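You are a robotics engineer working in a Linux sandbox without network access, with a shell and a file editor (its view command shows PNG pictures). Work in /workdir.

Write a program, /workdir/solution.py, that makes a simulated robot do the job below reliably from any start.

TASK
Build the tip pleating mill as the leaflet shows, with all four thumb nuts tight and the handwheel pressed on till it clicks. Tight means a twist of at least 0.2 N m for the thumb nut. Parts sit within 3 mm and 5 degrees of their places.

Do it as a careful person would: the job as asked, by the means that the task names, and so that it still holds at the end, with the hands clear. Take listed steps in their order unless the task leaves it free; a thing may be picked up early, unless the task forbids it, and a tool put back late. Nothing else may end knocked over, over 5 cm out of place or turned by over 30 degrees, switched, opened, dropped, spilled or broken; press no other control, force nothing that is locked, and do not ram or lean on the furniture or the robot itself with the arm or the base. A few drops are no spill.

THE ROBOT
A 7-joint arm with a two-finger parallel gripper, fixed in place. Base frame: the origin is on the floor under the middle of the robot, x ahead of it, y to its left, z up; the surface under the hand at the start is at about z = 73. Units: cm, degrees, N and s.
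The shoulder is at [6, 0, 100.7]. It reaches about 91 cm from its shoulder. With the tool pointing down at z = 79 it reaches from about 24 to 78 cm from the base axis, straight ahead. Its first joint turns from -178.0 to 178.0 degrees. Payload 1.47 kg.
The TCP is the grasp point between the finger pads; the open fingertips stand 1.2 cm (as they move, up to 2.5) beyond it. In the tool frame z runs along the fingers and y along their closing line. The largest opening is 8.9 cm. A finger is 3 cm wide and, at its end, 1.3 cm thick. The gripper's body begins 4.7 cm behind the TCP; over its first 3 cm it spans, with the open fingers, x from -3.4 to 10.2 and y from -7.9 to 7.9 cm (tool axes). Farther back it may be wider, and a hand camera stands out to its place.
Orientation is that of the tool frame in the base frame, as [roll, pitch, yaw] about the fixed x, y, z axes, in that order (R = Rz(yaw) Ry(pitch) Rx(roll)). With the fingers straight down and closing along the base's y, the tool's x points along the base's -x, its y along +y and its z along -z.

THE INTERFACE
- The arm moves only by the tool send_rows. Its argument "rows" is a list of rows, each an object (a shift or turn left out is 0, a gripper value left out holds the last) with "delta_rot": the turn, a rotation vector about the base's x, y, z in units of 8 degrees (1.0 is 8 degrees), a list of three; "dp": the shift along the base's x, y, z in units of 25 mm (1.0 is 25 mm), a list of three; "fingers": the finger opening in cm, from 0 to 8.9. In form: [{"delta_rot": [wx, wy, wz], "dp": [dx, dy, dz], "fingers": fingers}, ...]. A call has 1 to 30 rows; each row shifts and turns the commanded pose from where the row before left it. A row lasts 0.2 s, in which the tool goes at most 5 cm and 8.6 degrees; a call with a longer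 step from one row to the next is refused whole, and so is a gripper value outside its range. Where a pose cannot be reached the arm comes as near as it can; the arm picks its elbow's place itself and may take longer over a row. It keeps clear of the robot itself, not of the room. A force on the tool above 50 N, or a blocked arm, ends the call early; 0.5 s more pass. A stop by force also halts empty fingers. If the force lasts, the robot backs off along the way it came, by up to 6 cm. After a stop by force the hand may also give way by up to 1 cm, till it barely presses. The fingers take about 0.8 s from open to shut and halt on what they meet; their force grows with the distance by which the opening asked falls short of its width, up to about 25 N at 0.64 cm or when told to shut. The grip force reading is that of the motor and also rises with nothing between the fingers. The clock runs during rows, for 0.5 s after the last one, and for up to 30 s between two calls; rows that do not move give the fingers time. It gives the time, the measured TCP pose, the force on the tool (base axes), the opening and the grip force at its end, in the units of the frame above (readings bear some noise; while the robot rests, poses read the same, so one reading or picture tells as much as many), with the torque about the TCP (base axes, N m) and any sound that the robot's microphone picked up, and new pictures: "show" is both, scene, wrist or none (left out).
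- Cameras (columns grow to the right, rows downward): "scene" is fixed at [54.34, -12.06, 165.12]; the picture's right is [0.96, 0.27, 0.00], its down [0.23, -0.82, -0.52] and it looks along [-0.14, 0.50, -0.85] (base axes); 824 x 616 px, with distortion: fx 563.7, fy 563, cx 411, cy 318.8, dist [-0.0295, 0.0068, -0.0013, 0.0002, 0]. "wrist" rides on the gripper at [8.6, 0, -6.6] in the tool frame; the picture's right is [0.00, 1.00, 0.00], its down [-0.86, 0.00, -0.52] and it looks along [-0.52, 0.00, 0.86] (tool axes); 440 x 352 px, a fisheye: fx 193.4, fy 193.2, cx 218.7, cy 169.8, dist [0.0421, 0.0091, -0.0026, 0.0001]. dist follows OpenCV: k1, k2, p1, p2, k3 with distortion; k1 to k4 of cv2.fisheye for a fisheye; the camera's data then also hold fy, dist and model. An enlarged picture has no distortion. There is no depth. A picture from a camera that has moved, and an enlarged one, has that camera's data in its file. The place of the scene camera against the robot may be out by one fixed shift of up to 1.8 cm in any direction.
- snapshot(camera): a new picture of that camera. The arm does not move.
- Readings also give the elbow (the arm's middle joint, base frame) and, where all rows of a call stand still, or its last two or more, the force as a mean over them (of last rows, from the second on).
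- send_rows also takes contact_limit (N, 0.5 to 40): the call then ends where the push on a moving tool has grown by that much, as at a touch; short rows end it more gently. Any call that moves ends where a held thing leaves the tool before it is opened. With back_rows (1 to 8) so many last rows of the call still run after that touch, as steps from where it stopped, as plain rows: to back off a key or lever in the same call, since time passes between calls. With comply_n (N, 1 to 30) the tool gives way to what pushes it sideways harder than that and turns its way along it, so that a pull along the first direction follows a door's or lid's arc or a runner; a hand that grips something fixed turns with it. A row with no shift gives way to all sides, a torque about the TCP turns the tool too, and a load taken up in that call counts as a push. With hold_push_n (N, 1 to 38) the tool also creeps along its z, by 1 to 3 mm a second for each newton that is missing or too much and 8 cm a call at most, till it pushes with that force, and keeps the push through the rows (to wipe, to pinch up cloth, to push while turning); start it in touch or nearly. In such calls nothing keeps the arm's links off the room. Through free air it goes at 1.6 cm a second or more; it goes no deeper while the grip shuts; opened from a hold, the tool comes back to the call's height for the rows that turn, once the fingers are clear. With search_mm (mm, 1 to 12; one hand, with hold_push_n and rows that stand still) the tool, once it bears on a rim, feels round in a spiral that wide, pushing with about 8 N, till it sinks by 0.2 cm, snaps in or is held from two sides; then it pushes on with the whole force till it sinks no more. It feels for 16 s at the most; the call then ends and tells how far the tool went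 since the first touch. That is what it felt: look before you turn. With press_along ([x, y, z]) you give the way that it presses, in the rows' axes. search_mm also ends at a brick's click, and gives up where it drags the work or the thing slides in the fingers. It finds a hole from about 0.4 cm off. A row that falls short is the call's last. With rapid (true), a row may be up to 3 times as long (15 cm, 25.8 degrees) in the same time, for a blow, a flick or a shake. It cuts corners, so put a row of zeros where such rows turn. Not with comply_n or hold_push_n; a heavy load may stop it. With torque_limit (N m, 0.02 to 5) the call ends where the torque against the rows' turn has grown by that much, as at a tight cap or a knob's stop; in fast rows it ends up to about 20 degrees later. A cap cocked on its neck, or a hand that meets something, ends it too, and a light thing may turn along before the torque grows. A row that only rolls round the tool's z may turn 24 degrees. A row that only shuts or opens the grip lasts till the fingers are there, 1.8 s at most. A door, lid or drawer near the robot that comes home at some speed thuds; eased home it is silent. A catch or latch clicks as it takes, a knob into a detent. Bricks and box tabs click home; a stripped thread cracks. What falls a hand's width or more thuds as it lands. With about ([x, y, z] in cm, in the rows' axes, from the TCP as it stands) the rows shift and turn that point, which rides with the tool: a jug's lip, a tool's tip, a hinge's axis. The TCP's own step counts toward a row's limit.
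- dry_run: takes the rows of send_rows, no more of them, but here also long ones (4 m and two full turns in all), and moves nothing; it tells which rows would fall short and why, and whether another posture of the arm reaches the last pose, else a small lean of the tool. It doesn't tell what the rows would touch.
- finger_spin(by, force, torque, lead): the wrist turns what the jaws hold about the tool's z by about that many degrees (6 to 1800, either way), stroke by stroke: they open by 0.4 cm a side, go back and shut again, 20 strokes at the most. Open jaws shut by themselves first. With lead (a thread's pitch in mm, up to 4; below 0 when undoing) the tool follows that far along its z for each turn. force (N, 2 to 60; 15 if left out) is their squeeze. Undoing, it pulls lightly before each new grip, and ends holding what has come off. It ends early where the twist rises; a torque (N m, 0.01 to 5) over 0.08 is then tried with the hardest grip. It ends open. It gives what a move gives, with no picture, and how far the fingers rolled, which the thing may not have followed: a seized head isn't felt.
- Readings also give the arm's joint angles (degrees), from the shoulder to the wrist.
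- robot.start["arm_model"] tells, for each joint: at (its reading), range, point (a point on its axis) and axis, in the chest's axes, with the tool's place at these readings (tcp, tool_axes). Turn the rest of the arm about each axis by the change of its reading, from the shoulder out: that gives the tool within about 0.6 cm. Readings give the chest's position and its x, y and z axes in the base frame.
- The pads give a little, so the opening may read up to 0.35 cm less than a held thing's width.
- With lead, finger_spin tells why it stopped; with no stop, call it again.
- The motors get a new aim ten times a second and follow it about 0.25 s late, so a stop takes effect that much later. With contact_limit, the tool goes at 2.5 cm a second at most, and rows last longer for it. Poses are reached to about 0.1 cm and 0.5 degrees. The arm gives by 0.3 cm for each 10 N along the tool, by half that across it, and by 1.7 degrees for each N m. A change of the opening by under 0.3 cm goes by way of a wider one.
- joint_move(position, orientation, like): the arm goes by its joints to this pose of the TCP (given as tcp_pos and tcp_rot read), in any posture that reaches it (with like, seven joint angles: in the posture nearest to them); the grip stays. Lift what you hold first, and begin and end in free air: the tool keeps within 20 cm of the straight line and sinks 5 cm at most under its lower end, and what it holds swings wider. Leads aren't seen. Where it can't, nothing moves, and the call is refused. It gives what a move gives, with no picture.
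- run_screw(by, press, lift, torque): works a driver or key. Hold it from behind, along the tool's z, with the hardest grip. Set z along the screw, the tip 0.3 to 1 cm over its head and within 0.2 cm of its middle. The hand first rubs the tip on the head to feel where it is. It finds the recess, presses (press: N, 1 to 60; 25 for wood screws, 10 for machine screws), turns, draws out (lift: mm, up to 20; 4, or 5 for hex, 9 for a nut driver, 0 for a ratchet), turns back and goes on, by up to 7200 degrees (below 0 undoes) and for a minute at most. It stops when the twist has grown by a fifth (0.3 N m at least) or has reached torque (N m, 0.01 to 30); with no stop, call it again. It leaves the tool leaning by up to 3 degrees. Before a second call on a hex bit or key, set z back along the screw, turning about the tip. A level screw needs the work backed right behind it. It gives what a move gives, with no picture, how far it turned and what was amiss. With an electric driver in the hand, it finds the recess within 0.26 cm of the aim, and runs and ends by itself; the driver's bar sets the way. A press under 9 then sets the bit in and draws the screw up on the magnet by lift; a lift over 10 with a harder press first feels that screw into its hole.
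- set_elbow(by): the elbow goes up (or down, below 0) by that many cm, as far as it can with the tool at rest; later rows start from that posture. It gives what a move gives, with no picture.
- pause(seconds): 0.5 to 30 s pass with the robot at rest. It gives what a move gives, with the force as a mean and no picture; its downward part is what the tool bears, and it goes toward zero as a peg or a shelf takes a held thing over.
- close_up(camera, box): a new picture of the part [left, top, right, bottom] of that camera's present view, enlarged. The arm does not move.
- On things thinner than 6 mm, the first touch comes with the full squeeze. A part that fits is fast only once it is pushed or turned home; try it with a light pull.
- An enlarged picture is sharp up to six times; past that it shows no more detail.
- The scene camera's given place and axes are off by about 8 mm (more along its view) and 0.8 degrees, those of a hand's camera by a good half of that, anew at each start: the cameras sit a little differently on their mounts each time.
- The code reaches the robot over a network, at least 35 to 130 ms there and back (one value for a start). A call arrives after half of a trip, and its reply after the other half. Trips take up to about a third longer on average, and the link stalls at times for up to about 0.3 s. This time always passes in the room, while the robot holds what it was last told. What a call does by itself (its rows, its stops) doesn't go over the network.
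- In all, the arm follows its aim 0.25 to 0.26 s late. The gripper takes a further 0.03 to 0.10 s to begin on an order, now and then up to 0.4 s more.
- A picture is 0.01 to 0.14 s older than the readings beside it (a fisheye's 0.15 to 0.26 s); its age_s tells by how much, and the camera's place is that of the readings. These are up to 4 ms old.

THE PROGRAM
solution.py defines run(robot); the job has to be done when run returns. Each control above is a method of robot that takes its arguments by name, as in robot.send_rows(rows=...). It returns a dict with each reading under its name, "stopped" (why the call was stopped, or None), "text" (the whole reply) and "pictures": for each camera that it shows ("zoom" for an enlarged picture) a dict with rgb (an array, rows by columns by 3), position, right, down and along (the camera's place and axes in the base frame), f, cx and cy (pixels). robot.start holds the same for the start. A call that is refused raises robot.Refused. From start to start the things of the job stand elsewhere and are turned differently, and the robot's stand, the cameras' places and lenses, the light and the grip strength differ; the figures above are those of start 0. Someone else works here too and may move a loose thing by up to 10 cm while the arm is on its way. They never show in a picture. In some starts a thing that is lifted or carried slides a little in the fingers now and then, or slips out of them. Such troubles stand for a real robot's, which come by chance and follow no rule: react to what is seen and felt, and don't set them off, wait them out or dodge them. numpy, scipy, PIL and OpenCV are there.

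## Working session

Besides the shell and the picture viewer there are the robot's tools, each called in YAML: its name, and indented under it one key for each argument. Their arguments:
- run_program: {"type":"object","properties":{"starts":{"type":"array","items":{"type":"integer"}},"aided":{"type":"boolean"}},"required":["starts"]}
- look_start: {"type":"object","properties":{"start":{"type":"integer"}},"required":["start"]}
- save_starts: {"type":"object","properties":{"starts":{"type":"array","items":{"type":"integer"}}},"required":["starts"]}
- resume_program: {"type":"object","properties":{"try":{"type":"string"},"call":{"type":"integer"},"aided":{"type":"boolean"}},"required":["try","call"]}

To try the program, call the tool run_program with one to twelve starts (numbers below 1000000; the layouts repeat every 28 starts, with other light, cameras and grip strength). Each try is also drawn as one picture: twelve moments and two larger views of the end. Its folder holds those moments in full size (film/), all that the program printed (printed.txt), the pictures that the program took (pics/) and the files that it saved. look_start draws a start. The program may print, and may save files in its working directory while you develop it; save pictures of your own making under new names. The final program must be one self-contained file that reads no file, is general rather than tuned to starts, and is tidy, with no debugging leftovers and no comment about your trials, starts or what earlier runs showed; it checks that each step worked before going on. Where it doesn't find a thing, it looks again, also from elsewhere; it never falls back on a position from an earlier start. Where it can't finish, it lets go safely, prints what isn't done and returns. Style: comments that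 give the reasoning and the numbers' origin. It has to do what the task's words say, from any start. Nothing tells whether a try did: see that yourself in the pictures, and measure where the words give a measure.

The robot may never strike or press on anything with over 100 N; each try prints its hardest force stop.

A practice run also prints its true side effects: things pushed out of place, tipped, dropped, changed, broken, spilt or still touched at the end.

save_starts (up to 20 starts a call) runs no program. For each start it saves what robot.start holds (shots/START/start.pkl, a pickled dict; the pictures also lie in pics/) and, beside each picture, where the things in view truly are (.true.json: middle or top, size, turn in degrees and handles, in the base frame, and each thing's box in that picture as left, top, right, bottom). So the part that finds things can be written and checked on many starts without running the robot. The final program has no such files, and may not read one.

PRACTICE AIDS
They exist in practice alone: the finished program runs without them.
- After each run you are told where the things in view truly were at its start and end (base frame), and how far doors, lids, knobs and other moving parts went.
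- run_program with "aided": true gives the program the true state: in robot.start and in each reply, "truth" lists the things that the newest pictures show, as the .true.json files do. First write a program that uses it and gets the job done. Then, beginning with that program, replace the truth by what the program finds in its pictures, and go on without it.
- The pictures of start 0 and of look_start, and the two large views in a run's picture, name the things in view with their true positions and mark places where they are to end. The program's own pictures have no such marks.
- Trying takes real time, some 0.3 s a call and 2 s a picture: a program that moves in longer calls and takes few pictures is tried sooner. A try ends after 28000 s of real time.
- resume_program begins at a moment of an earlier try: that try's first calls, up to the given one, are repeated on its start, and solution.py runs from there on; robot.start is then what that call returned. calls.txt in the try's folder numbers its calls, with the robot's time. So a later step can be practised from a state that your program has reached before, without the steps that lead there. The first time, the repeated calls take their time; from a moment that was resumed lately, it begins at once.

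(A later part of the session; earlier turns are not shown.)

run_program:
  starts: [236,237,238,239,240,241]

```text
start 236: the program ran to its end; ended at 1067 s after 417 calls; force stops 0; side effects: none; picture: runs/043_start236/film.png
truly, at the start (base frame, cm): brown bearing block middle [40.7, 51.8, 73.7], turned 62.0 degrees; brown bearing block middle [48.2, 40.5, 73.7], turned 125.0 degrees; white bearing block middle [26.3, 33.6, 74.5], turned 129.0 degrees; white bearing block middle [22.1, 37.4, 74.5], turned 103.0 degrees; blue bearing block middle [32.9, 40.8, 74.0], turned -80.0 degrees; blue bearing block middle [29.3, 28.0, 74.0], turned -44.0 degrees; steel roller middle [66.8, 10.9, 75.3], turned 45.0 degrees; brass roller middle [69.9, 16.2, 75.3], turned 45.0 degrees; feed guide middle [73.4, -9.5, 74.0], turned 169.0 degrees; catch tray middle [24.2, 51.5, 74.5], turned -3.0 degrees; handwheel middle [78.1, 6.9, 76.3], turned -135.0 degrees; thumb nut middle [62.9, 25.7, 73.7], turned -167.0 degrees; thumb nut middle [55.2, 9.5, 73.7], turned 29.0 degrees; thumb nut middle [56.2, 2.0, 73.7], turned -153.0 degrees; thumb nut middle [49.5, 7.4, 73.7], turned -160.0 degrees
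truly, at the end (base frame, cm): brown bearing block middle [51.4, 18.0, 77.3], turned 135.0 degrees; brown bearing block middle [43.4, 25.9, 77.3], turned 135.0 degrees; white bearing block middle [43.4, 25.9, 79.6], turned 135.0 degrees; white bearing block middle [51.4, 17.9, 79.6], turned -45.0 degrees; blue bearing block middle [51.4, 17.9, 82.1], turned -45.0 degrees; blue bearing block middle [43.4, 25.9, 82.1], turned -45.0 degrees; steel roller middle [48.4, 20.9, 78.1], turned -135.0 degrees; brass roller middle [47.4, 21.9, 81.1], turned 45.0 degrees; feed guide middle [43.0, 17.5, 80.0], turned -45.0 degrees; catch tray middle [52.5, 27.0, 75.7], turned -45.0 degrees; handwheel middle [54.1, 15.2, 78.1], turned -135.0 degrees; thumb nut middle [45.4, 27.9, 84.4], turned -75.0 degrees; thumb nut middle [53.3, 20.0, 84.4], turned 33.0 degrees; thumb nut middle [49.4, 16.0, 84.4], turned -148.0 degrees; thumb nut middle [41.4, 23.9, 84.4], turned -160.0 degrees
[252] survey wrist +thumb[10.  4.] missing - 1.7s
[261] make_out thumb nut sup 0.59/0.59 4 [10.4  4.3  0. ] rest 0 tilt 0 
[289] make_out thumb nut sup 0.68/0.68 4 [30.1 -9.1 -0.2] rest 0 tilt 1 
[289] examine thumb nut False
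[303] felt thumb nut ['ch: [-0.1, 0.05, -0.7]'] stopped in row 5: it sank and bears agai
[387] SLIP feed guide [28.87 -4.17  9.4 ] o 0.01
[391] survey wrist +feed [29. -6.] missing - 2.4s
[400] make_out feed guide sup 0.63/0.63 4 [29.  -5.7  0. ] rest 0 tilt 0 
steps 15 calls 417 real 1724 cpu 386

start 237: the program ran to its end; ended at 2193 s after 744 calls; force stops 0; side effects: none; picture: runs/043_start237/film.png
truly, at the start (base frame, cm): brown bearing block middle [27.6, 41.9, 73.7], turned 176.0 degrees; brown bearing block middle [18.4, 53.1, 73.7], turned -2.0 degrees; white bearing block middle [37.2, 75.5, 74.5], turned 142.0 degrees; white bearing block middle [33.1, 54.2, 74.5], turned -169.0 degrees; blue bearing block middle [43.9, 64.4, 74.0], turned -75.0 degrees; blue bearing block middle [51.3, 59.6, 74.0], turned -133.0 degrees; steel roller middle [61.3, 27.4, 75.3], turned 47.0 degrees; brass roller middle [64.3, 32.8, 75.3], turned 47.0 degrees; feed guide middle [63.7, 10.2, 74.0], turned -170.0 degrees; catch tray middle [25.3, 62.3, 74.5], turned 1.0 degrees; handwheel middle [72.8, 23.7, 76.3], turned -133.0 degrees; thumb nut middle [59.7, 19.4, 73.7], turned 158.0 degrees; thumb nut middle [75.0, 10.4, 73.7], turned -116.0 degrees; thumb nut middle [58.2, 60.7, 73.7], turned -56.0 degrees; thumb nut middle [50.0, 23.9, 73.7], turned 4.0 degrees; roller board middle [64.9, 28.3, 73.6], turned -43.0 degrees
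truly, at the end (base frame, cm): brown bearing block middle [43.4, 47.1, 77.3], turned 135.0 degrees; brown bearing block middle [51.3, 39.1, 77.3], turned -45.0 degrees; white bearing block middle [51.3, 39.1, 79.6], turned 135.0 degrees; white bearing block middle [43.3, 47.1, 79.6], turned -45.0 degrees; blue bearing block middle [51.3, 39.1, 82.1], turned -45.0 degrees; blue bearing block middle [43.3, 47.1, 82.1], turned -45.0 degrees; steel roller middle [48.3, 42.1, 78.1], turned -135.0 degrees; brass roller middle [47.2, 43.2, 81.1], turned 45.0 degrees; feed guide middle [42.9, 38.8, 80.0], turned -45.0 degrees; catch tray middle [52.5, 48.2, 75.7], turned -45.0 degrees; handwheel middle [54.0, 36.4, 78.1], turned -135.0 degrees; thumb nut middle [41.4, 45.1, 84.4], turned 128.0 degrees; thumb nut middle [49.3, 37.2, 84.4], turned 19.0 degrees; thumb nut middle [45.4, 49.1, 84.4], turned -131.0 degrees; thumb nut middle [53.3, 41.2, 84.4], turned 66.0 degrees
[615] examine handwheel False
[657] SLIP feed guide [-0.8  -7.12 18.87] o 0.01
[661] survey wrist +feed [ -4. -16.] missing - 2.9s
[670] make_out feed guide sup 0.72/0.72 4 [ -4.2 -15.6   1.7] rest 1 tilt 0 
[698] make_out feed guide sup 0.68/0.68 4 [-21.1  -7.5   2.3] rest 2 tilt 0 
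[698] examine feed guide False
[726] make_out feed guide sup 0.63/0.63 4 [-22.  -8.   0.] rest 0 tilt 0 
[726] examine feed guide False
steps 15 calls 744 real 3450 cpu 1023

start 238: the program ran to its end; ended at 1616 s after 484 calls; force stops 0; side effects: none; picture: runs/043_start238/film.png
truly, at the start (base frame, cm): brown bearing block middle [27.1, 49.3, 73.7], turned 60.0 degrees; brown bearing block middle [49.8, 48.4, 73.7], turned 68.0 degrees; white bearing block middle [39.6, 54.4, 74.5], turned -172.0 degrees; white bearing block middle [59.3, 45.1, 74.5], turned -56.0 degrees; blue bearing block middle [32.6, 33.4, 74.0], turned 86.0 degrees; blue bearing block middle [35.1, 45.9, 74.0], turned -26.0 degrees; steel roller middle [66.8, 17.9, 75.3], turned 45.0 degrees; brass roller middle [69.9, 23.3, 75.3], turned 45.0 degrees; feed guide middle [52.1, 13.7, 74.0], turned 68.0 degrees; catch tray middle [35.3, 20.9, 74.5], turned 137.0 degrees; handwheel middle [78.1, 14.0, 76.3], turned -135.0 degrees; thumb nut middle [79.3, 24.4, 73.7], turned 93.0 degrees; thumb nut middle [40.2, 14.9, 73.7], turned 14.0 degrees; thumb nut middle [59.8, -0.1, 73.7], turned -7.0 degrees; thumb nut middle [76.2, 2.8, 73.7], turned 129.0 degrees
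truly, at the end (base frame, cm): brown bearing block middle [51.4, 25.0, 77.3], turned -45.0 degrees; brown bearing block middle [43.4, 32.9, 77.3], turned 135.0 degrees; white bearing block middle [51.3, 25.0, 79.6], turned -45.0 degrees; white bearing block middle [43.4, 32.9, 79.6], turned -45.0 degrees; blue bearing block middle [43.4, 32.9, 82.1], turned 135.0 degrees; blue bearing block middle [51.3, 25.0, 82.1], turned -45.0 degrees; steel roller middle [48.5, 27.9, 78.1], turned 45.0 degrees; brass roller middle [47.4, 28.9, 81.1], turned 45.0 degrees; feed guide middle [52.1, 13.7, 74.0], turned 68.0 degrees; catch tray middle [35.3, 20.9, 74.5], turned 137.0 degrees; handwheel middle [78.1, 14.0, 76.3], turned -135.0 degrees; thumb nut middle [79.3, 24.4, 73.7], turned 93.0 degrees; thumb nut middle [41.7, 24.5, 75.2], turned -53.0 degrees; thumb nut middle [59.8, -0.1, 73.7], turned -7.0 degrees; thumb nut middle [76.2, 2.8, 73.7], turned 129.0 degrees
Not done: a thumb nut would not go into its place. Still to fit: thumb nut, thumb nut, thumb nut, thumb nut, handwheel, catch tray, feed guide
[470] NO PLAN True thumb nut [-0.92 -7.77  1.66] 7.8s
[474] NO PLAN False thumb nut [-0.92 -7.79  1.72] 0.6s
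[474] NO PLAN True thumb nut [-0.92 -7.79  1.72] 1.6s
[474] NO PLAN True thumb nut [-0.92 -7.79  1.72] 8.9s
[478] NO PLAN False thumb nut [-0.94 -7.78  1.74] 0.7s
[478] NO PLAN True thumb nut [-0.94 -7.78  1.74] 1.9s
[478] NO PLAN True thumb nut [-0.94 -7.78  1.74] 8.6s
[482] take thumb nut False o 6.08 J7 -112/-140 off [-0.02 -0.03  6.5 ]
steps 8 calls 484 real 2630 cpu 980

start 239: the program ran to its end; ended at 1104 s after 422 calls; force stops 0; side effects: none; picture: runs/043_start239/film.png
truly, at the start (base frame, cm): brown bearing block middle [57.7, 49.6, 73.7], turned -152.0 degrees; brown bearing block middle [44.5, 61.8, 73.7], turned -60.0 degrees; white bearing block middle [33.3, 49.0, 74.5], turned -157.0 degrees; white bearing block middle [37.6, 38.5, 74.5], turned -35.0 degrees; blue bearing block middle [20.4, 51.6, 74.0], turned 126.0 degrees; blue bearing block middle [49.3, 55.7, 74.0], turned -132.0 degrees; steel roller middle [72.9, 15.7, 75.3], turned 58.0 degrees; brass roller middle [74.7, 21.6, 75.3], turned 58.0 degrees; feed guide middle [63.1, 6.3, 74.0], turned -91.0 degrees; catch tray middle [28.8, 40.6, 74.5], turned -127.0 degrees; handwheel middle [84.8, 14.3, 76.3], turned -122.0 degrees; thumb nut middle [55.1, 20.8, 73.7], turned -98.0 degrees; thumb nut middle [67.7, 34.2, 73.7], turned -155.0 degrees; thumb nut middle [87.6, 26.1, 73.7], turned 47.0 degrees; thumb nut middle [53.1, 15.0, 73.7], turned 82.0 degrees
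truly, at the end (base frame, cm): brown bearing block middle [46.9, 36.5, 77.3], turned -45.0 degrees; brown bearing block middle [54.9, 28.6, 77.3], turned -45.0 degrees; white bearing block middle [54.9, 28.6, 79.6], turned 135.0 degrees; white bearing block middle [46.9, 36.5, 79.6], turned -45.0 degrees; blue bearing block middle [54.9, 28.5, 82.1], turned -45.0 degrees; blue bearing block middle [46.9, 36.4, 82.1], turned -45.0 degrees; steel roller middle [51.9, 31.5, 78.1], turned 45.0 degrees; brass roller middle [50.9, 32.5, 81.1], turned 45.0 degrees; feed guide middle [46.6, 28.1, 80.0], turned -45.0 degrees; catch tray middle [56.1, 37.6, 75.7], turned 135.0 degrees; handwheel middle [57.6, 25.8, 78.1], turned -135.0 degrees; thumb nut middle [48.9, 38.5, 84.4], turned -100.0 degrees; thumb nut middle [56.9, 30.5, 84.4], turned 118.0 degrees; thumb nut middle [52.9, 26.6, 84.4], turned 168.0 degrees; thumb nut middle [45.0, 34.5, 84.4], turned 85.0 degrees
[298] make_out thumb nut sup 0.69/0.69 4 [16.2 -8.1 -0.2] rest 0 tilt 3 
[298] examine thumb nut False
[337] SLIP handwheel [14.06 -3.01 12.61] o 0.01
[341] survey wrist +handw[12. -3.] missing - 1.6s
[350] make_out handwheel sup 0.46/0.46 4 [12.4 -2.8  2.5] rest 0 tilt 0 
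[378] SLIP catch tray [-20.92  -9.94   6.84] o 0.0
[382] survey wrist +catch[-21. -10.] missing - 3.0s
[391] make_out catch tray sup 0.62/0.62 4 [-21.3  -9.9  -0.2] rest 0 tilt 1 
steps 15 calls 422 real 1786 cpu 407

start 240: the program ran to its end; ended at 1564 s after 511 calls; force stops 0; side effects: none; picture: runs/043_start240/film.png
truly, at the start (base frame, cm): brown bearing block middle [48.6, 22.1, 73.7], turned -176.0 degrees; brown bearing block middle [10.6, 61.6, 73.7], turned 147.0 degrees; white bearing block middle [31.1, 79.0, 74.5], turned 40.0 degrees; white bearing block middle [31.2, 65.6, 74.5], turned -75.0 degrees; blue bearing block middle [26.1, 58.4, 74.0], turned 47.0 degrees; blue bearing block middle [56.8, 52.1, 74.0], turned 150.0 degrees; steel roller middle [66.3, 26.4, 75.3], turned 48.0 degrees; brass roller middle [69.1, 31.9, 75.3], turned 48.0 degrees; feed guide middle [65.9, 11.7, 74.0], turned 39.0 degrees; catch tray middle [45.6, 59.9, 74.5], turned -153.0 degrees; handwheel middle [77.8, 23.1, 76.3], turned -132.0 degrees; thumb nut middle [55.0, 17.0, 73.7], turned -139.0 degrees; thumb nut middle [29.6, 45.3, 73.7], turned -164.0 degrees; thumb nut middle [36.0, 50.0, 73.7], turned -77.0 degrees; thumb nut middle [83.8, 30.6, 73.7], turned 81.0 degrees
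truly, at the end (base frame, cm): brown bearing block middle [39.8, 43.6, 77.3], turned 135.0 degrees; brown bearing block middle [47.8, 35.6, 77.3], turned 135.0 degrees; white bearing block middle [47.8, 35.7, 79.6], turned 135.0 degrees; white bearing block middle [39.8, 43.6, 79.6], turned -45.0 degrees; blue bearing block middle [47.8, 35.6, 82.1], turned 135.0 degrees; blue bearing block middle [39.8, 43.6, 82.1], turned 135.0 degrees; steel roller middle [44.8, 38.6, 78.1], turned 45.0 degrees; brass roller middle [43.8, 39.7, 81.1], turned 45.0 degrees; feed guide middle [39.5, 35.2, 80.0], turned -45.0 degrees; catch tray middle [49.0, 44.7, 75.7], turned 135.0 degrees; handwheel middle [50.5, 32.9, 78.1], turned -135.0 degrees; thumb nut middle [49.8, 37.6, 84.4], turned 135.0 degrees; thumb nut middle [37.9, 41.6, 84.4], turned -158.0 degrees; thumb nut middle [41.9, 45.5, 84.4], turned -82.0 degrees; thumb nut middle [45.8, 33.7, 84.4], turned 122.0 degrees
[371] examine thumb nut False
[410] SLIP thumb nut [28.33  7.69  6.34] o 0.01
[416] survey wrist +thumb[28.  8.] missing - 1.8s
[425] make_out thumb nut sup 0.56/0.56 4 [28.5  8.   0.8] rest 0 tilt 0 
[465] SLIP catch tray [-9.59 13.58  9.55] o 0.02
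[469] survey wrist +catch[-10.  14.] missing - 3.0s
[478] make_out catch tray sup 0.58/0.58 4 [-10.4  13.9  -0.1] rest 0 tilt 1 
[487] hold catch tray SLID sup 0.46/0.50 d [ 0.   -0.02  0.27] rot -0.0 
steps 15 calls 511 real 2672 cpu 935

start 241: the program ran to its end; ended at 846 s after 341 calls; force stops 0; side effects: none; picture: runs/043_start241/film.png
truly, at the start (base frame, cm): brown bearing block middle [36.6, 61.7, 73.7], turned -149.0 degrees; brown bearing block middle [35.9, 42.3, 73.7], turned 121.0 degrees; white bearing block middle [55.2, 44.9, 74.5], turned -103.0 degrees; white bearing block middle [9.3, 48.4, 74.5], turned 95.0 degrees; blue bearing block middle [50.2, 52.6, 74.0], turned 174.0 degrees; blue bearing block middle [29.6, 35.9, 74.0], turned 19.0 degrees; steel roller middle [72.6, 18.5, 75.3], turned 55.0 degrees; brass roller middle [74.8, 24.2, 75.3], turned 55.0 degrees; feed guide middle [64.1, -2.3, 74.0], turned 89.0 degrees; catch tray middle [28.4, 52.1, 74.5], turned -77.0 degrees; handwheel middle [84.4, 16.4, 76.3], turned -126.0 degrees; thumb nut middle [55.3, 7.9, 73.7], turned 78.0 degrees; thumb nut middle [48.2, 6.1, 73.7], turned -155.0 degrees; thumb nut middle [34.8, 21.1, 73.7], turned 124.0 degrees; thumb nut middle [41.1, 13.5, 73.7], turned -132.0 degrees
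truly, at the end (base frame, cm): brown bearing block middle [51.3, 25.0, 77.3], turned 135.0 degrees; brown bearing block middle [43.4, 33.0, 77.3], turned 135.0 degrees; white bearing block middle [43.4, 33.0, 79.6], turned -45.0 degrees; white bearing block middle [51.4, 25.0, 79.6], turned 135.0 degrees; blue bearing block middle [51.4, 25.1, 82.1], turned 135.0 degrees; blue bearing block middle [43.4, 33.0, 82.1], turned -45.0 degrees; steel roller middle [48.3, 28.0, 78.1], turned 45.0 degrees; brass roller middle [47.4, 28.9, 81.1], turned 45.0 degrees; feed guide middle [43.0, 24.6, 80.0], turned -45.0 degrees; catch tray middle [52.5, 34.2, 75.7], turned 135.0 degrees; handwheel middle [54.1, 22.3, 78.1], turned -135.0 degrees; thumb nut middle [49.4, 23.1, 84.4], turned 82.0 degrees; thumb nut middle [41.4, 31.0, 84.4], turned -163.0 degrees; thumb nut middle [45.4, 34.9, 84.4], turned 134.0 degrees; thumb nut middle [53.3, 27.0, 84.4], turned -111.0 degrees
[211] survey wrist missing ['thumb nut'] 0.6s
[214] survey wrist missing ['thumb nut'] 0.6s
[217] survey wrist +thumb[-8. -8.] missing - 1.6s
[220] survey wrist -thumb[-8. -8.] missing ['thumb nut'] 1.7s
[220] make_out thumb nut sup 0.61/0.61 4 [-5.6 -2.8 10.6] rest 0 tilt 1 
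[285] SLIP catch tray [-26.42   3.64   7.25] o 0.0
[289] survey wrist +catch[-27.   4.] missing - 1.9s
[298] make_out catch tray sup 0.67/0.67 4 [-27.4   3.8  -0.2] rest 0 tilt 1 
steps 15 calls 341 real 1360 cpu 261
```

```bash
cd /workdir && ls && wc -l src/*.py && cat build.sh && ls runs | tail -20
```

```text
__pycache__
build.sh
dev
pics
runs
shots
solution.py
src
src_v1
src_v2
src_v3
src_v4
src_v5
src_v6
start0
   234 src/10_geometry.py
   176 src/20_kit.py
   169 src/30_views.py
   208 src/40_arm.py
   238 src/50_finding.py
   216 src/55_bench.py
   150 src/57_fallen.py
   249 src/60_planning.py
   219 src/65_looking.py
   345 src/70_job.py
  2204 total
cd /workdir; if [ "$1" = final ]; then cat src/*.py > solution.py; else cat src/*.py dev/hooks.py | sed "s/@DROP@/${1:-0}/" > solution.py; fi; python -m py_compile solution.py
038_start230
038_start231
038_start233
038_start234
038_start235
039_start233
040_start233
041_start233
042_start236
042_start237
042_start238
042_start239
042_start240
042_start241
043_start236
043_start237
043_start238
043_start239
043_start240
043_start241
```

```bash
cd /workdir && cat src/10_geometry.py src/20_kit.py
```

```text
import contextlib
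import functools
import itertools

import cv2
import numpy as np
from scipy import fft
from scipy.ndimage import gaussian_filter, maximum_filter1d
from scipy.spatial.transform import Rotation

# ----------------------------------------------------------------------------
# Poses and solids.  Lengths are in cm; a pose is a 4 x 4 matrix.
# ----------------------------------------------------------------------------
EX, EY, EZ = np.eye(3)


def unit(v):
    return v / np.maximum(np.linalg.norm(v, axis=-1, keepdims=True), 1e-12)


def turn(axis, degrees):
    return cv2.Rodrigues(np.radians(degrees) * unit(np.asarray(axis, float)))[0]


def turn_vector(R):
    """The rotation vector of R, in degrees."""
    return Rotation.from_matrix(R).as_rotvec(degrees=True)


def pose(p=(0, 0, 0), R=np.eye(3)):
    T = np.eye(4)
    T[:3, :3], T[:3, 3] = R, p
    return T


def flat_pose(x, y, z, yaw):
    return pose((x, y, z), turn(EZ, yaw))


def inverse(T):
    return pose(-T[:3, :3].T @ T[:3, 3], T[:3, :3].T)


def apply(T, points):
    return np.asarray(points, float) @ T[:3, :3].T + T[:3, 3]


def shifted(T, by):
    return pose(T[:3, 3] + by, T[:3, :3])


def bearing(v):
    return float(np.degrees(np.arctan2(v[1], v[0])))


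def heading(degrees):
    return np.array([np.cos(np.radians(degrees)), np.sin(np.radians(degrees)), 0.0])


def wrap(degrees):
    return (degrees + 180.0) % 360.0 - 180.0


def angle_apart(A, B):
    """The turn between two poses (or between many), in degrees."""
    return np.degrees(np.arccos(np.clip(((A * B)[..., :3, :3].sum((-1, -2)) - 1) / 2, -1, 1)))


def angle_between(a, b):
    return float(np.degrees(np.arccos(np.clip(unit(a) @ unit(b), -1, 1))))


class Box:
    """A box between two corners, along the axes of its owner; all edges but the top ones may be rounded."""

    def __init__(self, lo, hi, rounding=0.0):
        lo, hi = np.minimum(lo, hi).astype(float), np.maximum(lo, hi).astype(float)
        self.mid, self.half, self.rounding = (lo + hi) / 2, (hi - lo) / 2, rounding

    def distance(self, p):
        d = np.abs(p - self.mid) - self.half
        return np.linalg.norm(np.maximum(d, 0), axis=-1) + np.minimum(d.max(-1), 0)

    def hides(self, eye, p, grow):
        """Which of the sight lines from eye to the points p pass through it."""
        d, half = p - eye, self.half + grow - 0.3 * self.rounding
        d = np.where(np.abs(d) < 1e-9, 1e-9, d)
        a, b = (self.mid - half - eye) / d, (self.mid + half - eye) / d
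        return np.maximum(np.minimum(a, b).max(-1), 0) < np.minimum(np.maximum(a, b).min(-1), 1)

    def corners(self):
        return self.mid + self.half * np.array(list(itertools.product((-1, 1), repeat=3)))

    def skin(self, step):
        grid = np.stack(np.meshgrid(*[np.linspace(-h, h, int(2 * h / step) + 2) for h in self.half]), -1).reshape(-1, 3)
        return self.mid + grid[(np.abs(grid) > self.half - 1e-6).any(1)]

    def edges(self, eye, step):
        out = []
        for k in range(3):
            i, j = (k + 1) % 3, (k + 2) % 3
            for si, sj in itertools.product((-1, 1), repeat=2):
                u, v, along = si * np.eye(3)[i], sj * np.eye(3)[j], np.eye(3)[k]
                a = self.mid + (u + v) * self.half
                faces = [n for n in (u, v) if n @ (eye - a) > 0]
                if self.rounding and (u + v)[2] <= 0:
                    # A rounded edge shows only as an outline, where the sight line grazes it.
                    grazed = unit(np.cross(along, eye - a))
                    a += self.rounding * (grazed * np.sign(grazed @ (u + v)) - u - v)
                    faces *= len(faces) == 1
                if faces:
                    along = along * (self.half[k] - self.rounding)
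                    out.append(line(a - along, a + along, step))
        return out


class Rod:
    """A cylinder along axis 0, 1 or 2 of its owner, from lo to hi on that axis."""

    def __init__(self, axis, at, radius, lo, hi):
        self.k, self.others = axis, [i for i in range(3) if i != axis]
        self.radius, self.half = radius, abs(hi - lo) / 2
        self.mid = np.zeros(3)
        self.mid[self.others], self.mid[axis] = at, (lo + hi) / 2

    def distance(self, p):
        q = p - self.mid
        a, b = np.linalg.norm(q[..., self.others], axis=-1) - self.radius, np.abs(q[..., self.k]) - self.half
        return np.hypot(np.maximum(a, 0), np.maximum(b, 0)) + np.minimum(np.maximum(a, b), 0)

    def hides(self, eye, p, grow):
        o, d = eye - self.mid, p - eye
        d = np.where(np.abs(d) < 1e-9, 1e-9, d)
        o2, d2 = o[self.others], d[:, self.others]
        a, b = (d2 * d2).sum(1), d2 @ o2
        disc = b * b - a * (o2 @ o2 - (self.radius + grow) ** 2)
        root = np.sqrt(np.maximum(disc, 0))
        s, t = (-self.half - grow - o[self.k]) / d[:, self.k], (self.half + grow - o[self.k]) / d[:, self.k]
        enter = np.maximum(np.maximum((-b - root) / a, np.minimum(s, t)), 0)
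        leave = np.minimum(np.minimum((-b + root) / a, np.maximum(s, t)), 1)
        return (disc > 0) & (enter < leave)

    def corners(self):
        axis = np.eye(3)[self.k]
        return np.vstack([ring(self.mid + s * self.half * axis, self.k, self.radius, self.radius * 0.39)[0]
                          for s in (-1, 1)])

    def skin(self, step):
        rings = [(h, self.radius) for h in np.linspace(-self.half, self.half, int(2 * self.half / step) + 2)]
        rings += [(h, r) for h in (-self.half, self.half) for r in np.arange(0, self.radius, step)]
        return np.vstack([ring(self.mid + h * np.eye(3)[self.k], self.k, r, step)[0] for h, r in rings])

    def edges(self, eye, step):
        axis, o = np.eye(3)[self.k], eye - self.mid
        across = o - o[self.k] * axis
        far = np.linalg.norm(across)
        out = []
        for s in (-1, 1):
            centre = self.mid + s * self.half * axis
            p, t = ring(centre, self.k, self.radius, step)
            seen = (((eye - p) * (p - centre)).sum(1) > 0) | (s * o[self.k] > self.half)
            out.append((p[seen], t[seen]))
            if far > self.radius * 1.05:
                c = self.radius / far
                side = self.radius * (c * unit(across) + s * np.sqrt(1 - c * c) * np.cross(axis, unit(across)))
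                out.append(line(self.mid + side - self.half * axis, self.mid + side + self.half * axis, step))
        return out


def line(a, b, step):
    """Points along a straight edge, and their tangents."""
    a, b = np.asarray(a, float), np.asarray(b, float)
    n = max(1, int(round(np.linalg.norm(b - a) / step)))
    return a + np.outer((np.arange(n) + 0.5) / n, b - a), np.tile(unit(b - a), (n, 1))


def ring(centre, axis, radius, step):
    """Points along a round edge, and their tangents."""
    n = max(12, int(round(2 * np.pi * radius / step)))
    a = 2 * np.pi * np.arange(n) / n
    u, v = np.eye(3)[(axis + 1) % 3], np.eye(3)[(axis + 2) % 3]
    return (centre + radius * (np.outer(np.cos(a), u) + np.outer(np.sin(a), v)),
            np.outer(-np.sin(a), u) + np.outer(np.cos(a), v))


def rim(centre, axis, side, radius):
    """A mark: the rim of a hole in the face that looks along side * axis."""
    return (*ring(np.array(centre, float), axis, radius, 0.08), side * np.eye(3)[axis])


class Shape:
    """A thing as solids, less its grooves, with marks on its faces.

    A mark is (points, tangents, the face's normal).  Solids in `plain` hide and
    block, but have no edges to be fitted.
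    """

    def __init__(self, solids, marks=(), grooves=(), plain=()):
        self.solids, self.marks, self.grooves = list(solids), list(marks), list(grooves)
        self.all = self.solids + list(plain)
        self.hulls = [s.corners() for s in self.all]
        self.corners = np.vstack(self.hulls)
        self.mid = (self.corners.min(0) + self.corners.max(0)) / 2
        self.size = np.linalg.norm(self.corners - self.mid, axis=1).max()

    @functools.lru_cache(None)
    def skin(self, step):
        """Points all over its surface, no more than `step` apart."""
        return np.vstack([s.skin(step) for s in self.all])

    def distance(self, p):
        return np.min([s.distance(p) for s in self.all], axis=0)

    def apart(self, A, B):
        """The farthest that a point of it moves between two poses."""
        return np.linalg.norm(apply(A, self.corners) - apply(B, self.corners), axis=1).max()

    def outside(self, A, B):
        """How far, at pose B, it stands out of the room that it takes at pose A."""
        return self.distance(apply(inverse(A) @ B, self.corners)).max()

    def hides(self, eye, p, grow):
        return np.any([s.hides(eye, p, grow) for s in self.all], axis=0)

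    def edges(self, eye, step):
        """Points and tangents of the edges that are seen from eye (own axes)."""
        out = [e for s in self.solids for e in s.edges(eye, step)]
        for groove in self.grooves:
            out = [(p[groove.distance(p) > 0.1], t[groove.distance(p) > 0.1]) for p, t in out]
        marks = [mark for mark in self.marks if unit(eye - mark[0][0]) @ mark[2] > 0.25]
        p, t = (np.vstack([e[k] for e in out + marks]) for k in (0, 1))
        # A mark may lie a little under its face, which then must not hide it.
        keep = ~self.hides(eye, np.vstack([e[0] for e in out] + [m[0] + 0.15 * m[2] for m in marks]), -0.01)
        return p[keep], t[keep]


# ----------------------------------------------------------------------------
# The kit and the hand.  All sizes were measured in enlarged pictures from
# several sides.  The mill's axes: z up from the bench, x along the rollers
# toward the handwheel, y from the feed guide toward the catch tray.
# ----------------------------------------------------------------------------
BENCH_HEIGHT = 73.0         # as the task gives it; checked with the hand camera
SIDES = (-1, 1)
STUD_X, STUD_Y, STUD_TOP = 5.6, 2.8, 11.35
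PLATE_TOP, PLINTH_TOP, POST_TOP, PIN_TOP = 1.2, 3.6, 6.05, 7.15
STUDS = [(i * STUD_X, j * STUD_Y) for j in SIDES[::-1] for i in SIDES]
POSTS = [(-1.9, -5.2), (-1.9, -8.8)]
SHAFT_END = 10.0

WOOD_TINT = ((-0.07, 0.07), (-0.09, 0.09), (-0.8, 0.5))      # see TopView for what a tint is
UPRIGHT = np.eye(3)


class Pinch:
    """Two faces to grip by: their middle, the closing axis, their distance, how far the fingertips may go
    past the middle, how much less this hold is liked than the best, and how far it may move off the middle."""

    def __init__(self, middle, axis, width, depths=(1.0, 0.6, 0.3, 0.0), cost=0.0, room=(0, 0, 0)):
        self.middle, self.axis, self.width = np.array(middle, float), axis, width
        self.depths, self.cost, self.room = depths, cost, np.array(room)


class Kind:
    """A kind of thing.

    alike: the turns (about `pivot`) that leave it as it was.  rests: the ways that it can lie,
    first the one it has in the mill.  sway: the tilt from which it still falls back into each.
    """

    def __init__(self, name, shape, tint, pinches=(), alike=(UPRIGHT,), pivot=(0, 0, 0), rests=(UPRIGHT,), sway=(0,)):
        self.name, self.shape, self.tint, self.pinches, self.sway = name, shape, tint, pinches, np.array(sway)
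        self.alike = np.array([pose(pivot, R) @ inverse(pose(pivot)) for R in alike])
        self.rests = [pose((0, 0, -(shape.corners @ R[2]).min()), R) for R in rests]
        self.ups = np.array([(rest @ self.alike)[:, 2, :3] for rest in self.rests])     # the vertical in its axes

    def nearest_rest(self, T):
        """Which of its rests a pose (or each of many) is nearest to, and the tilt from it."""
        cosines = np.einsum("...i,rai->...ra", T[..., 2, :3], self.ups).max(-1)
        return cosines.argmax(-1), np.degrees(np.arccos(np.clip(cosines.max(-1), -1, 1)))

    def settled(self, T, level):
        """The pose that it falls into from T, on a surface at that level."""
        ups = self.ups.reshape(-1, 3) @ T[:3, :3].T
        up = ups[ups[:, 2].argmax()]
        T = moved(T, [swing(unit(np.cross(up, EZ)), apply(T, self.shape.mid))], [np.radians(angle_between(up, EZ))])
        return shifted(T, (level - apply(T, self.shape.corners)[:, 2].min()) * EZ)


def round_about(axis):
    return [turn(axis, a) for a in range(0, 360, 15)]


def block_kind(name, height, grooves, tint):
    """A bearing block along y, standing on z = 0, with its two holes and its half bearings."""
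    body = Box((-0.89, -3.79, 0), (0.89, 3.79, height))
    marks = [rim((0, s * STUD_Y, z), 2, side, 0.34) for s in SIDES for z, side in ((0.12, -1), (height - 0.12, 1))]
    for z, s in itertools.product(grooves, SIDES):
        p, t, normal = rim((s * 0.89, 0, z), 0, s, 0.53)
        within = body.distance(p) < 1e-6
        marks += [(p[within], t[within], normal),
                  (*line((-0.89, s * 0.53, z), (0.89, s * 0.53, z), 0.12), EZ if z else -EZ)]
    shape = Shape([body], marks, [Rod(0, (0, z), 0.53, -1, 1) for z in grooves])
    middle, alike, rests = (0, 0, height / 2), [UPRIGHT, turn(EZ, 180)], [UPRIGHT, turn(EY, 90)]
    if len(grooves) == 2:
        alike += [turn(EX, 180), turn(EY, 180)]
    else:
        rests += [turn(EY, 180)]
    pinches = [Pinch(middle, 0, 1.8, room=(0, 3, height / 2 - 0.75)), Pinch(middle, 1, 7.6, cost=1.5),
               Pinch(middle, 2, height, cost=1.0, room=(0, 3, 0))]
    sway = [30, 30, 30] if height < 2.5 else [15, 30]       # it topples at atan(width / height)
    return Kind(name, shape, tint, pinches, alike, middle, rests, sway)


def roller_kind(name, right_end, tint):
    shape = Shape([Rod(0, (0, 0), 1.5, -3, 3), Rod(0, (0, 0), 0.8, -4.5, 4.5), Rod(0, (0, 0), 0.49, -6.83, right_end)])
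    ends = [UPRIGHT, turn(EZ, 180)] if right_end == 6.83 else [UPRIGHT]
    return Kind(name, shape, tint, [Pinch((0, 0, 0), 1, 2.95, (1.0, 0.7), room=(1.5, 0, 0))],
                [E @ R for E in ends for R in round_about(EX)])


BASE = Kind("base", Shape(
    [Box((-7.95, -11.45, 0), (7.95, 10.95, PLATE_TOP)), Box((1.42, -7.78, PLATE_TOP), (2.38, -6.22, POST_TOP))]
    + [Box((s * 4.53, -3.96, PLATE_TOP), (s * 6.67, 3.96, PLINTH_TOP)) for s in SIDES]
    + [Box((s * 2.96, 4.28, PLATE_TOP), (s * 3.24, 10.12, 1.88)) for s in SIDES]
    + [Box((s * 1.0, y, PLATE_TOP), (s * 2.96, y + 0.28, 1.88)) for s in SIDES for y in (4.28, 9.84)]
    + [Rod(2, at, 0.29, PLINTH_TOP, STUD_TOP) for at in STUDS]
    + [Rod(2, at, 0.79, PLATE_TOP, POST_TOP) for at in POSTS]
    + [Rod(2, at, 0.29, POST_TOP, PIN_TOP) for at in POSTS]), ((-0.4, -0.08), (-0.55, -0.15), (-1.8, -0.35)))
UPRIGHTS = Shape(BASE.shape.solids[1:])
BOARD = Kind("board", Shape([Box((-11.5, -6, 0), (11.5, 6, 0.75))]), ((0.0, 0.22), (-0.22, 0.08), (-1.6, -0.4)))

BROWN = block_kind("brown block", 1.5, [1.5], ((0.1, 0.45), (0.2, 1.1), (-1.5, -0.2)))
WHITE = block_kind("white block", 3.0, [0, 3.0], ((-0.25, -0.03), (-0.35, -0.09), (-0.6, 0.7)))
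BLUE = block_kind("blue block", 2.0, [0], ((-1.3, -0.27), (-1.4, -0.48), (-1.8, 0.2)))
STEEL = roller_kind("steel roller", 9.94, ((-0.3, -0.03), (-0.42, -0.13), (-1.5, 0.7)))
BRASS = roller_kind("brass roller", 6.83, ((-0.07, 0.36), (0.25, 1.7), (-1.8, 0.5)))
NUT = Kind("thumb nut",
           Shape([Rod(2, (0, 0), 1.26, 0.45, 1.5), Rod(2, (0, 0), 0.7, 0, 0.45)],
                 [rim((0, 0, 1.5), 2, 1, 0.33), rim((0, 0, 0), 2, -1, 0.33)]),
           ((-0.35, 0.03), (-0.55, -0.08), (-2.8, -0.45)),
           [Pinch((0, 0, 0.94), 0, 2.58, (0.6, 0.3)), Pinch((0, 0, 0.6), 0, 2.58, (0.6, 0.3), cost=1.5),
            Pinch((0, 0, 0.75), 2, 1.5, (1.0, 0.6), cost=1.0)],
           round_about(EZ), rests=[UPRIGHT, turn(EX, 90), turn(EX, 180)], sway=[30, 15, 30])
WHEEL = Kind("handwheel",
             Shape([Rod(0, (0, 0), 2.49, 0, 1.38), Rod(0, (0, 0), 2.41, 1.38, 1.78)],
                   [rim((0, 0, 0), 0, -1, 0.67)], plain=[Rod(0, (0, 0), 1.7, 1.78, 2.08)]),
             ((0.62, 2.5), (-0.5, 0.22), (-2.6, -0.1)),
             [Pinch((0.7, 0, 0), 1, 5.0, (1.0, 0.7)), Pinch((1.2, 0, 0), 1, 5.0, (0.7, 0.4), cost=2.0)],
             round_about(EX), rests=[UPRIGHT, turn(EY, -90), turn(EY, 90)], sway=[0, 30, 30])
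TRAY = Kind("catch tray",
            Shape([Box((-2.8, -2.5, 0), (2.8, 2.5, 3), rounding=0.4)],
                  [(*line((s * 2.52, -2, 3), (s * 2.52, 2, 3), 0.15), EZ) for s in SIDES]
                  + [(*line((-2.3, s * 2.22, 3), (2.3, s * 2.22, 3), 0.15), EZ) for s in SIDES]),
            ((0.27, 1.0), (0.25, 1.9), (-1.8, 0.1)),
            [Pinch((0, 0, 1.8), 0, 5.6, room=(0, 1.3, 0.7)), Pinch((0, 0, 1.8), 1, 5.0, room=(1.5, 0, 0.7))],
            [UPRIGHT, turn(EZ, 180)], rests=[UPRIGHT, turn(EX, 90), turn(EY, 90), turn(EX, 180)],
            sway=[45, 15, 15, 30])
GUIDE = Kind("feed guide",
             Shape([Box((-2.8, -4.2, 0), (2.8, 4.2, 0.48)), Box((-1.09, -4.2, 0.48), (-0.31, 2.96, 2.07))],
                   [rim((-1.92, y, z), 2, side, 0.4) for y in (1.0, -2.6) for z, side in ((0, -1), (0.48, 1))]),
             ((-0.08, 0.18), (0.35, 2.2), (-0.7, 0.5)),
             [Pinch((-0.7, -0.6, 1.65), 0, 0.8, room=(0, 2.5, 0)), Pinch((-0.7, -0.62, 1.5), 1, 7.16, cost=1.5),
              Pinch((0, 0, 0.6), 1, 8.4, cost=4.0), Pinch((0, 0, 0.3), 0, 5.6, cost=5.0, room=(0, 2.5, 0))],
             # Upside down it lies on its rib and on one of its long edges.
             rests=[UPRIGHT, turn(EY, 180 - 27), turn(EY, 180 + 43)], sway=[70, 0, 0])

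# The leaflet's steps in their order: what goes where in the mill's axes.
SHAFT_HEIGHT = 5.1
STEPS = ([(BROWN, (s * STUD_X, 0, PLINTH_TOP)) for s in SIDES] + [(STEEL, (0, 0, SHAFT_HEIGHT))]
         + [(WHITE, (s * STUD_X, 0, SHAFT_HEIGHT)) for s in SIDES] + [(BRASS, (0, 0, 8.1))]
         + [(BLUE, (s * STUD_X, 0, 8.1)) for s in SIDES] + [(NUT, (*at, 10.1)) for at in STUDS]
         + [(WHEEL, (8.6, 0, SHAFT_HEIGHT)), (TRAY, (0, 7.2, PLATE_TOP)), (GUIDE, (0, -6.2, POST_TOP))])

WIDEST = 8.9
# The hand camera's place in the tool frame, as the pictures' data give it.
CAMERA = pose((8.63, 0, -6.62), np.column_stack([EY, unit(np.array([-0.8562, 0, -0.5167])),
                                                 unit(np.array([-0.5167, 0, 0.8562]))]))


def tip_length(opening):
    """How far the fingertips stand beyond the TCP: they swing on 5.5 cm links (fitted to touches of the bench)."""
    return np.sqrt(5.5 ** 2 - (opening / 2 - 0.9) ** 2) - 2.98


def finger_solids(opening, tip, thick=0.75):
    h = opening / 2
    out = []
    for s in SIDES:
        out += [Box((-1.55, s * h, tip - 4.7), (1.55, s * (h + thick), tip)),                 # pad
                Box((-0.85, s * (h + 0.7), tip - 4.7), (0.85, s * (h + 1.4), tip - 1.0)),     # its backing
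                Box((-1.45, s * min(h + 0.2, 3.0), -4.7), (1.45, s * (h + 1.6), tip - 4.0)),  # inner link
                Box((-1.1, s * (h + 1.4), -4.9), (1.1, s * (h + 3.3), min(tip - 4.9, -3.0)))]  # knuckle
    return out


HAND_BODY = [Box((-2.9, -5.3, -7.5), (2.9, 5.3, -4.7)), Box((-3.9, -5.3, -16), (3.9, 5.3, -7.5)),
             Box((-0.7, -8.7, -9.5), (0.7, 8.7, -4.7)), Box((-5.8, -1.8, -12.5), (-3, 1.8, -7.5)),
             Box((-4.6, -4.6, -30), (4.6, 4.6, -16))]
CAMERA_BODY = [Box((7.5, -1.4, -10.5), (11.2, 1.4, -6.4)), Box((3, -0.7, -13.5), (8.5, 0.7, -8.8))]


@functools.lru_cache(None)
def hand_shape(width, play=0.0, thick=0.75):
    """The hand round a thing of that width, the fingers opened by `play` but as long as when shut on it."""
    return Shape(finger_solids(min(width + play, WIDEST), tip_length(width), thick) + HAND_BODY + CAMERA_BODY)


def hand_screen(opening):
    """What of the hand stands in the hand camera's view."""
    return Shape(finger_solids(opening, tip_length(opening)) + HAND_BODY[:3])
```

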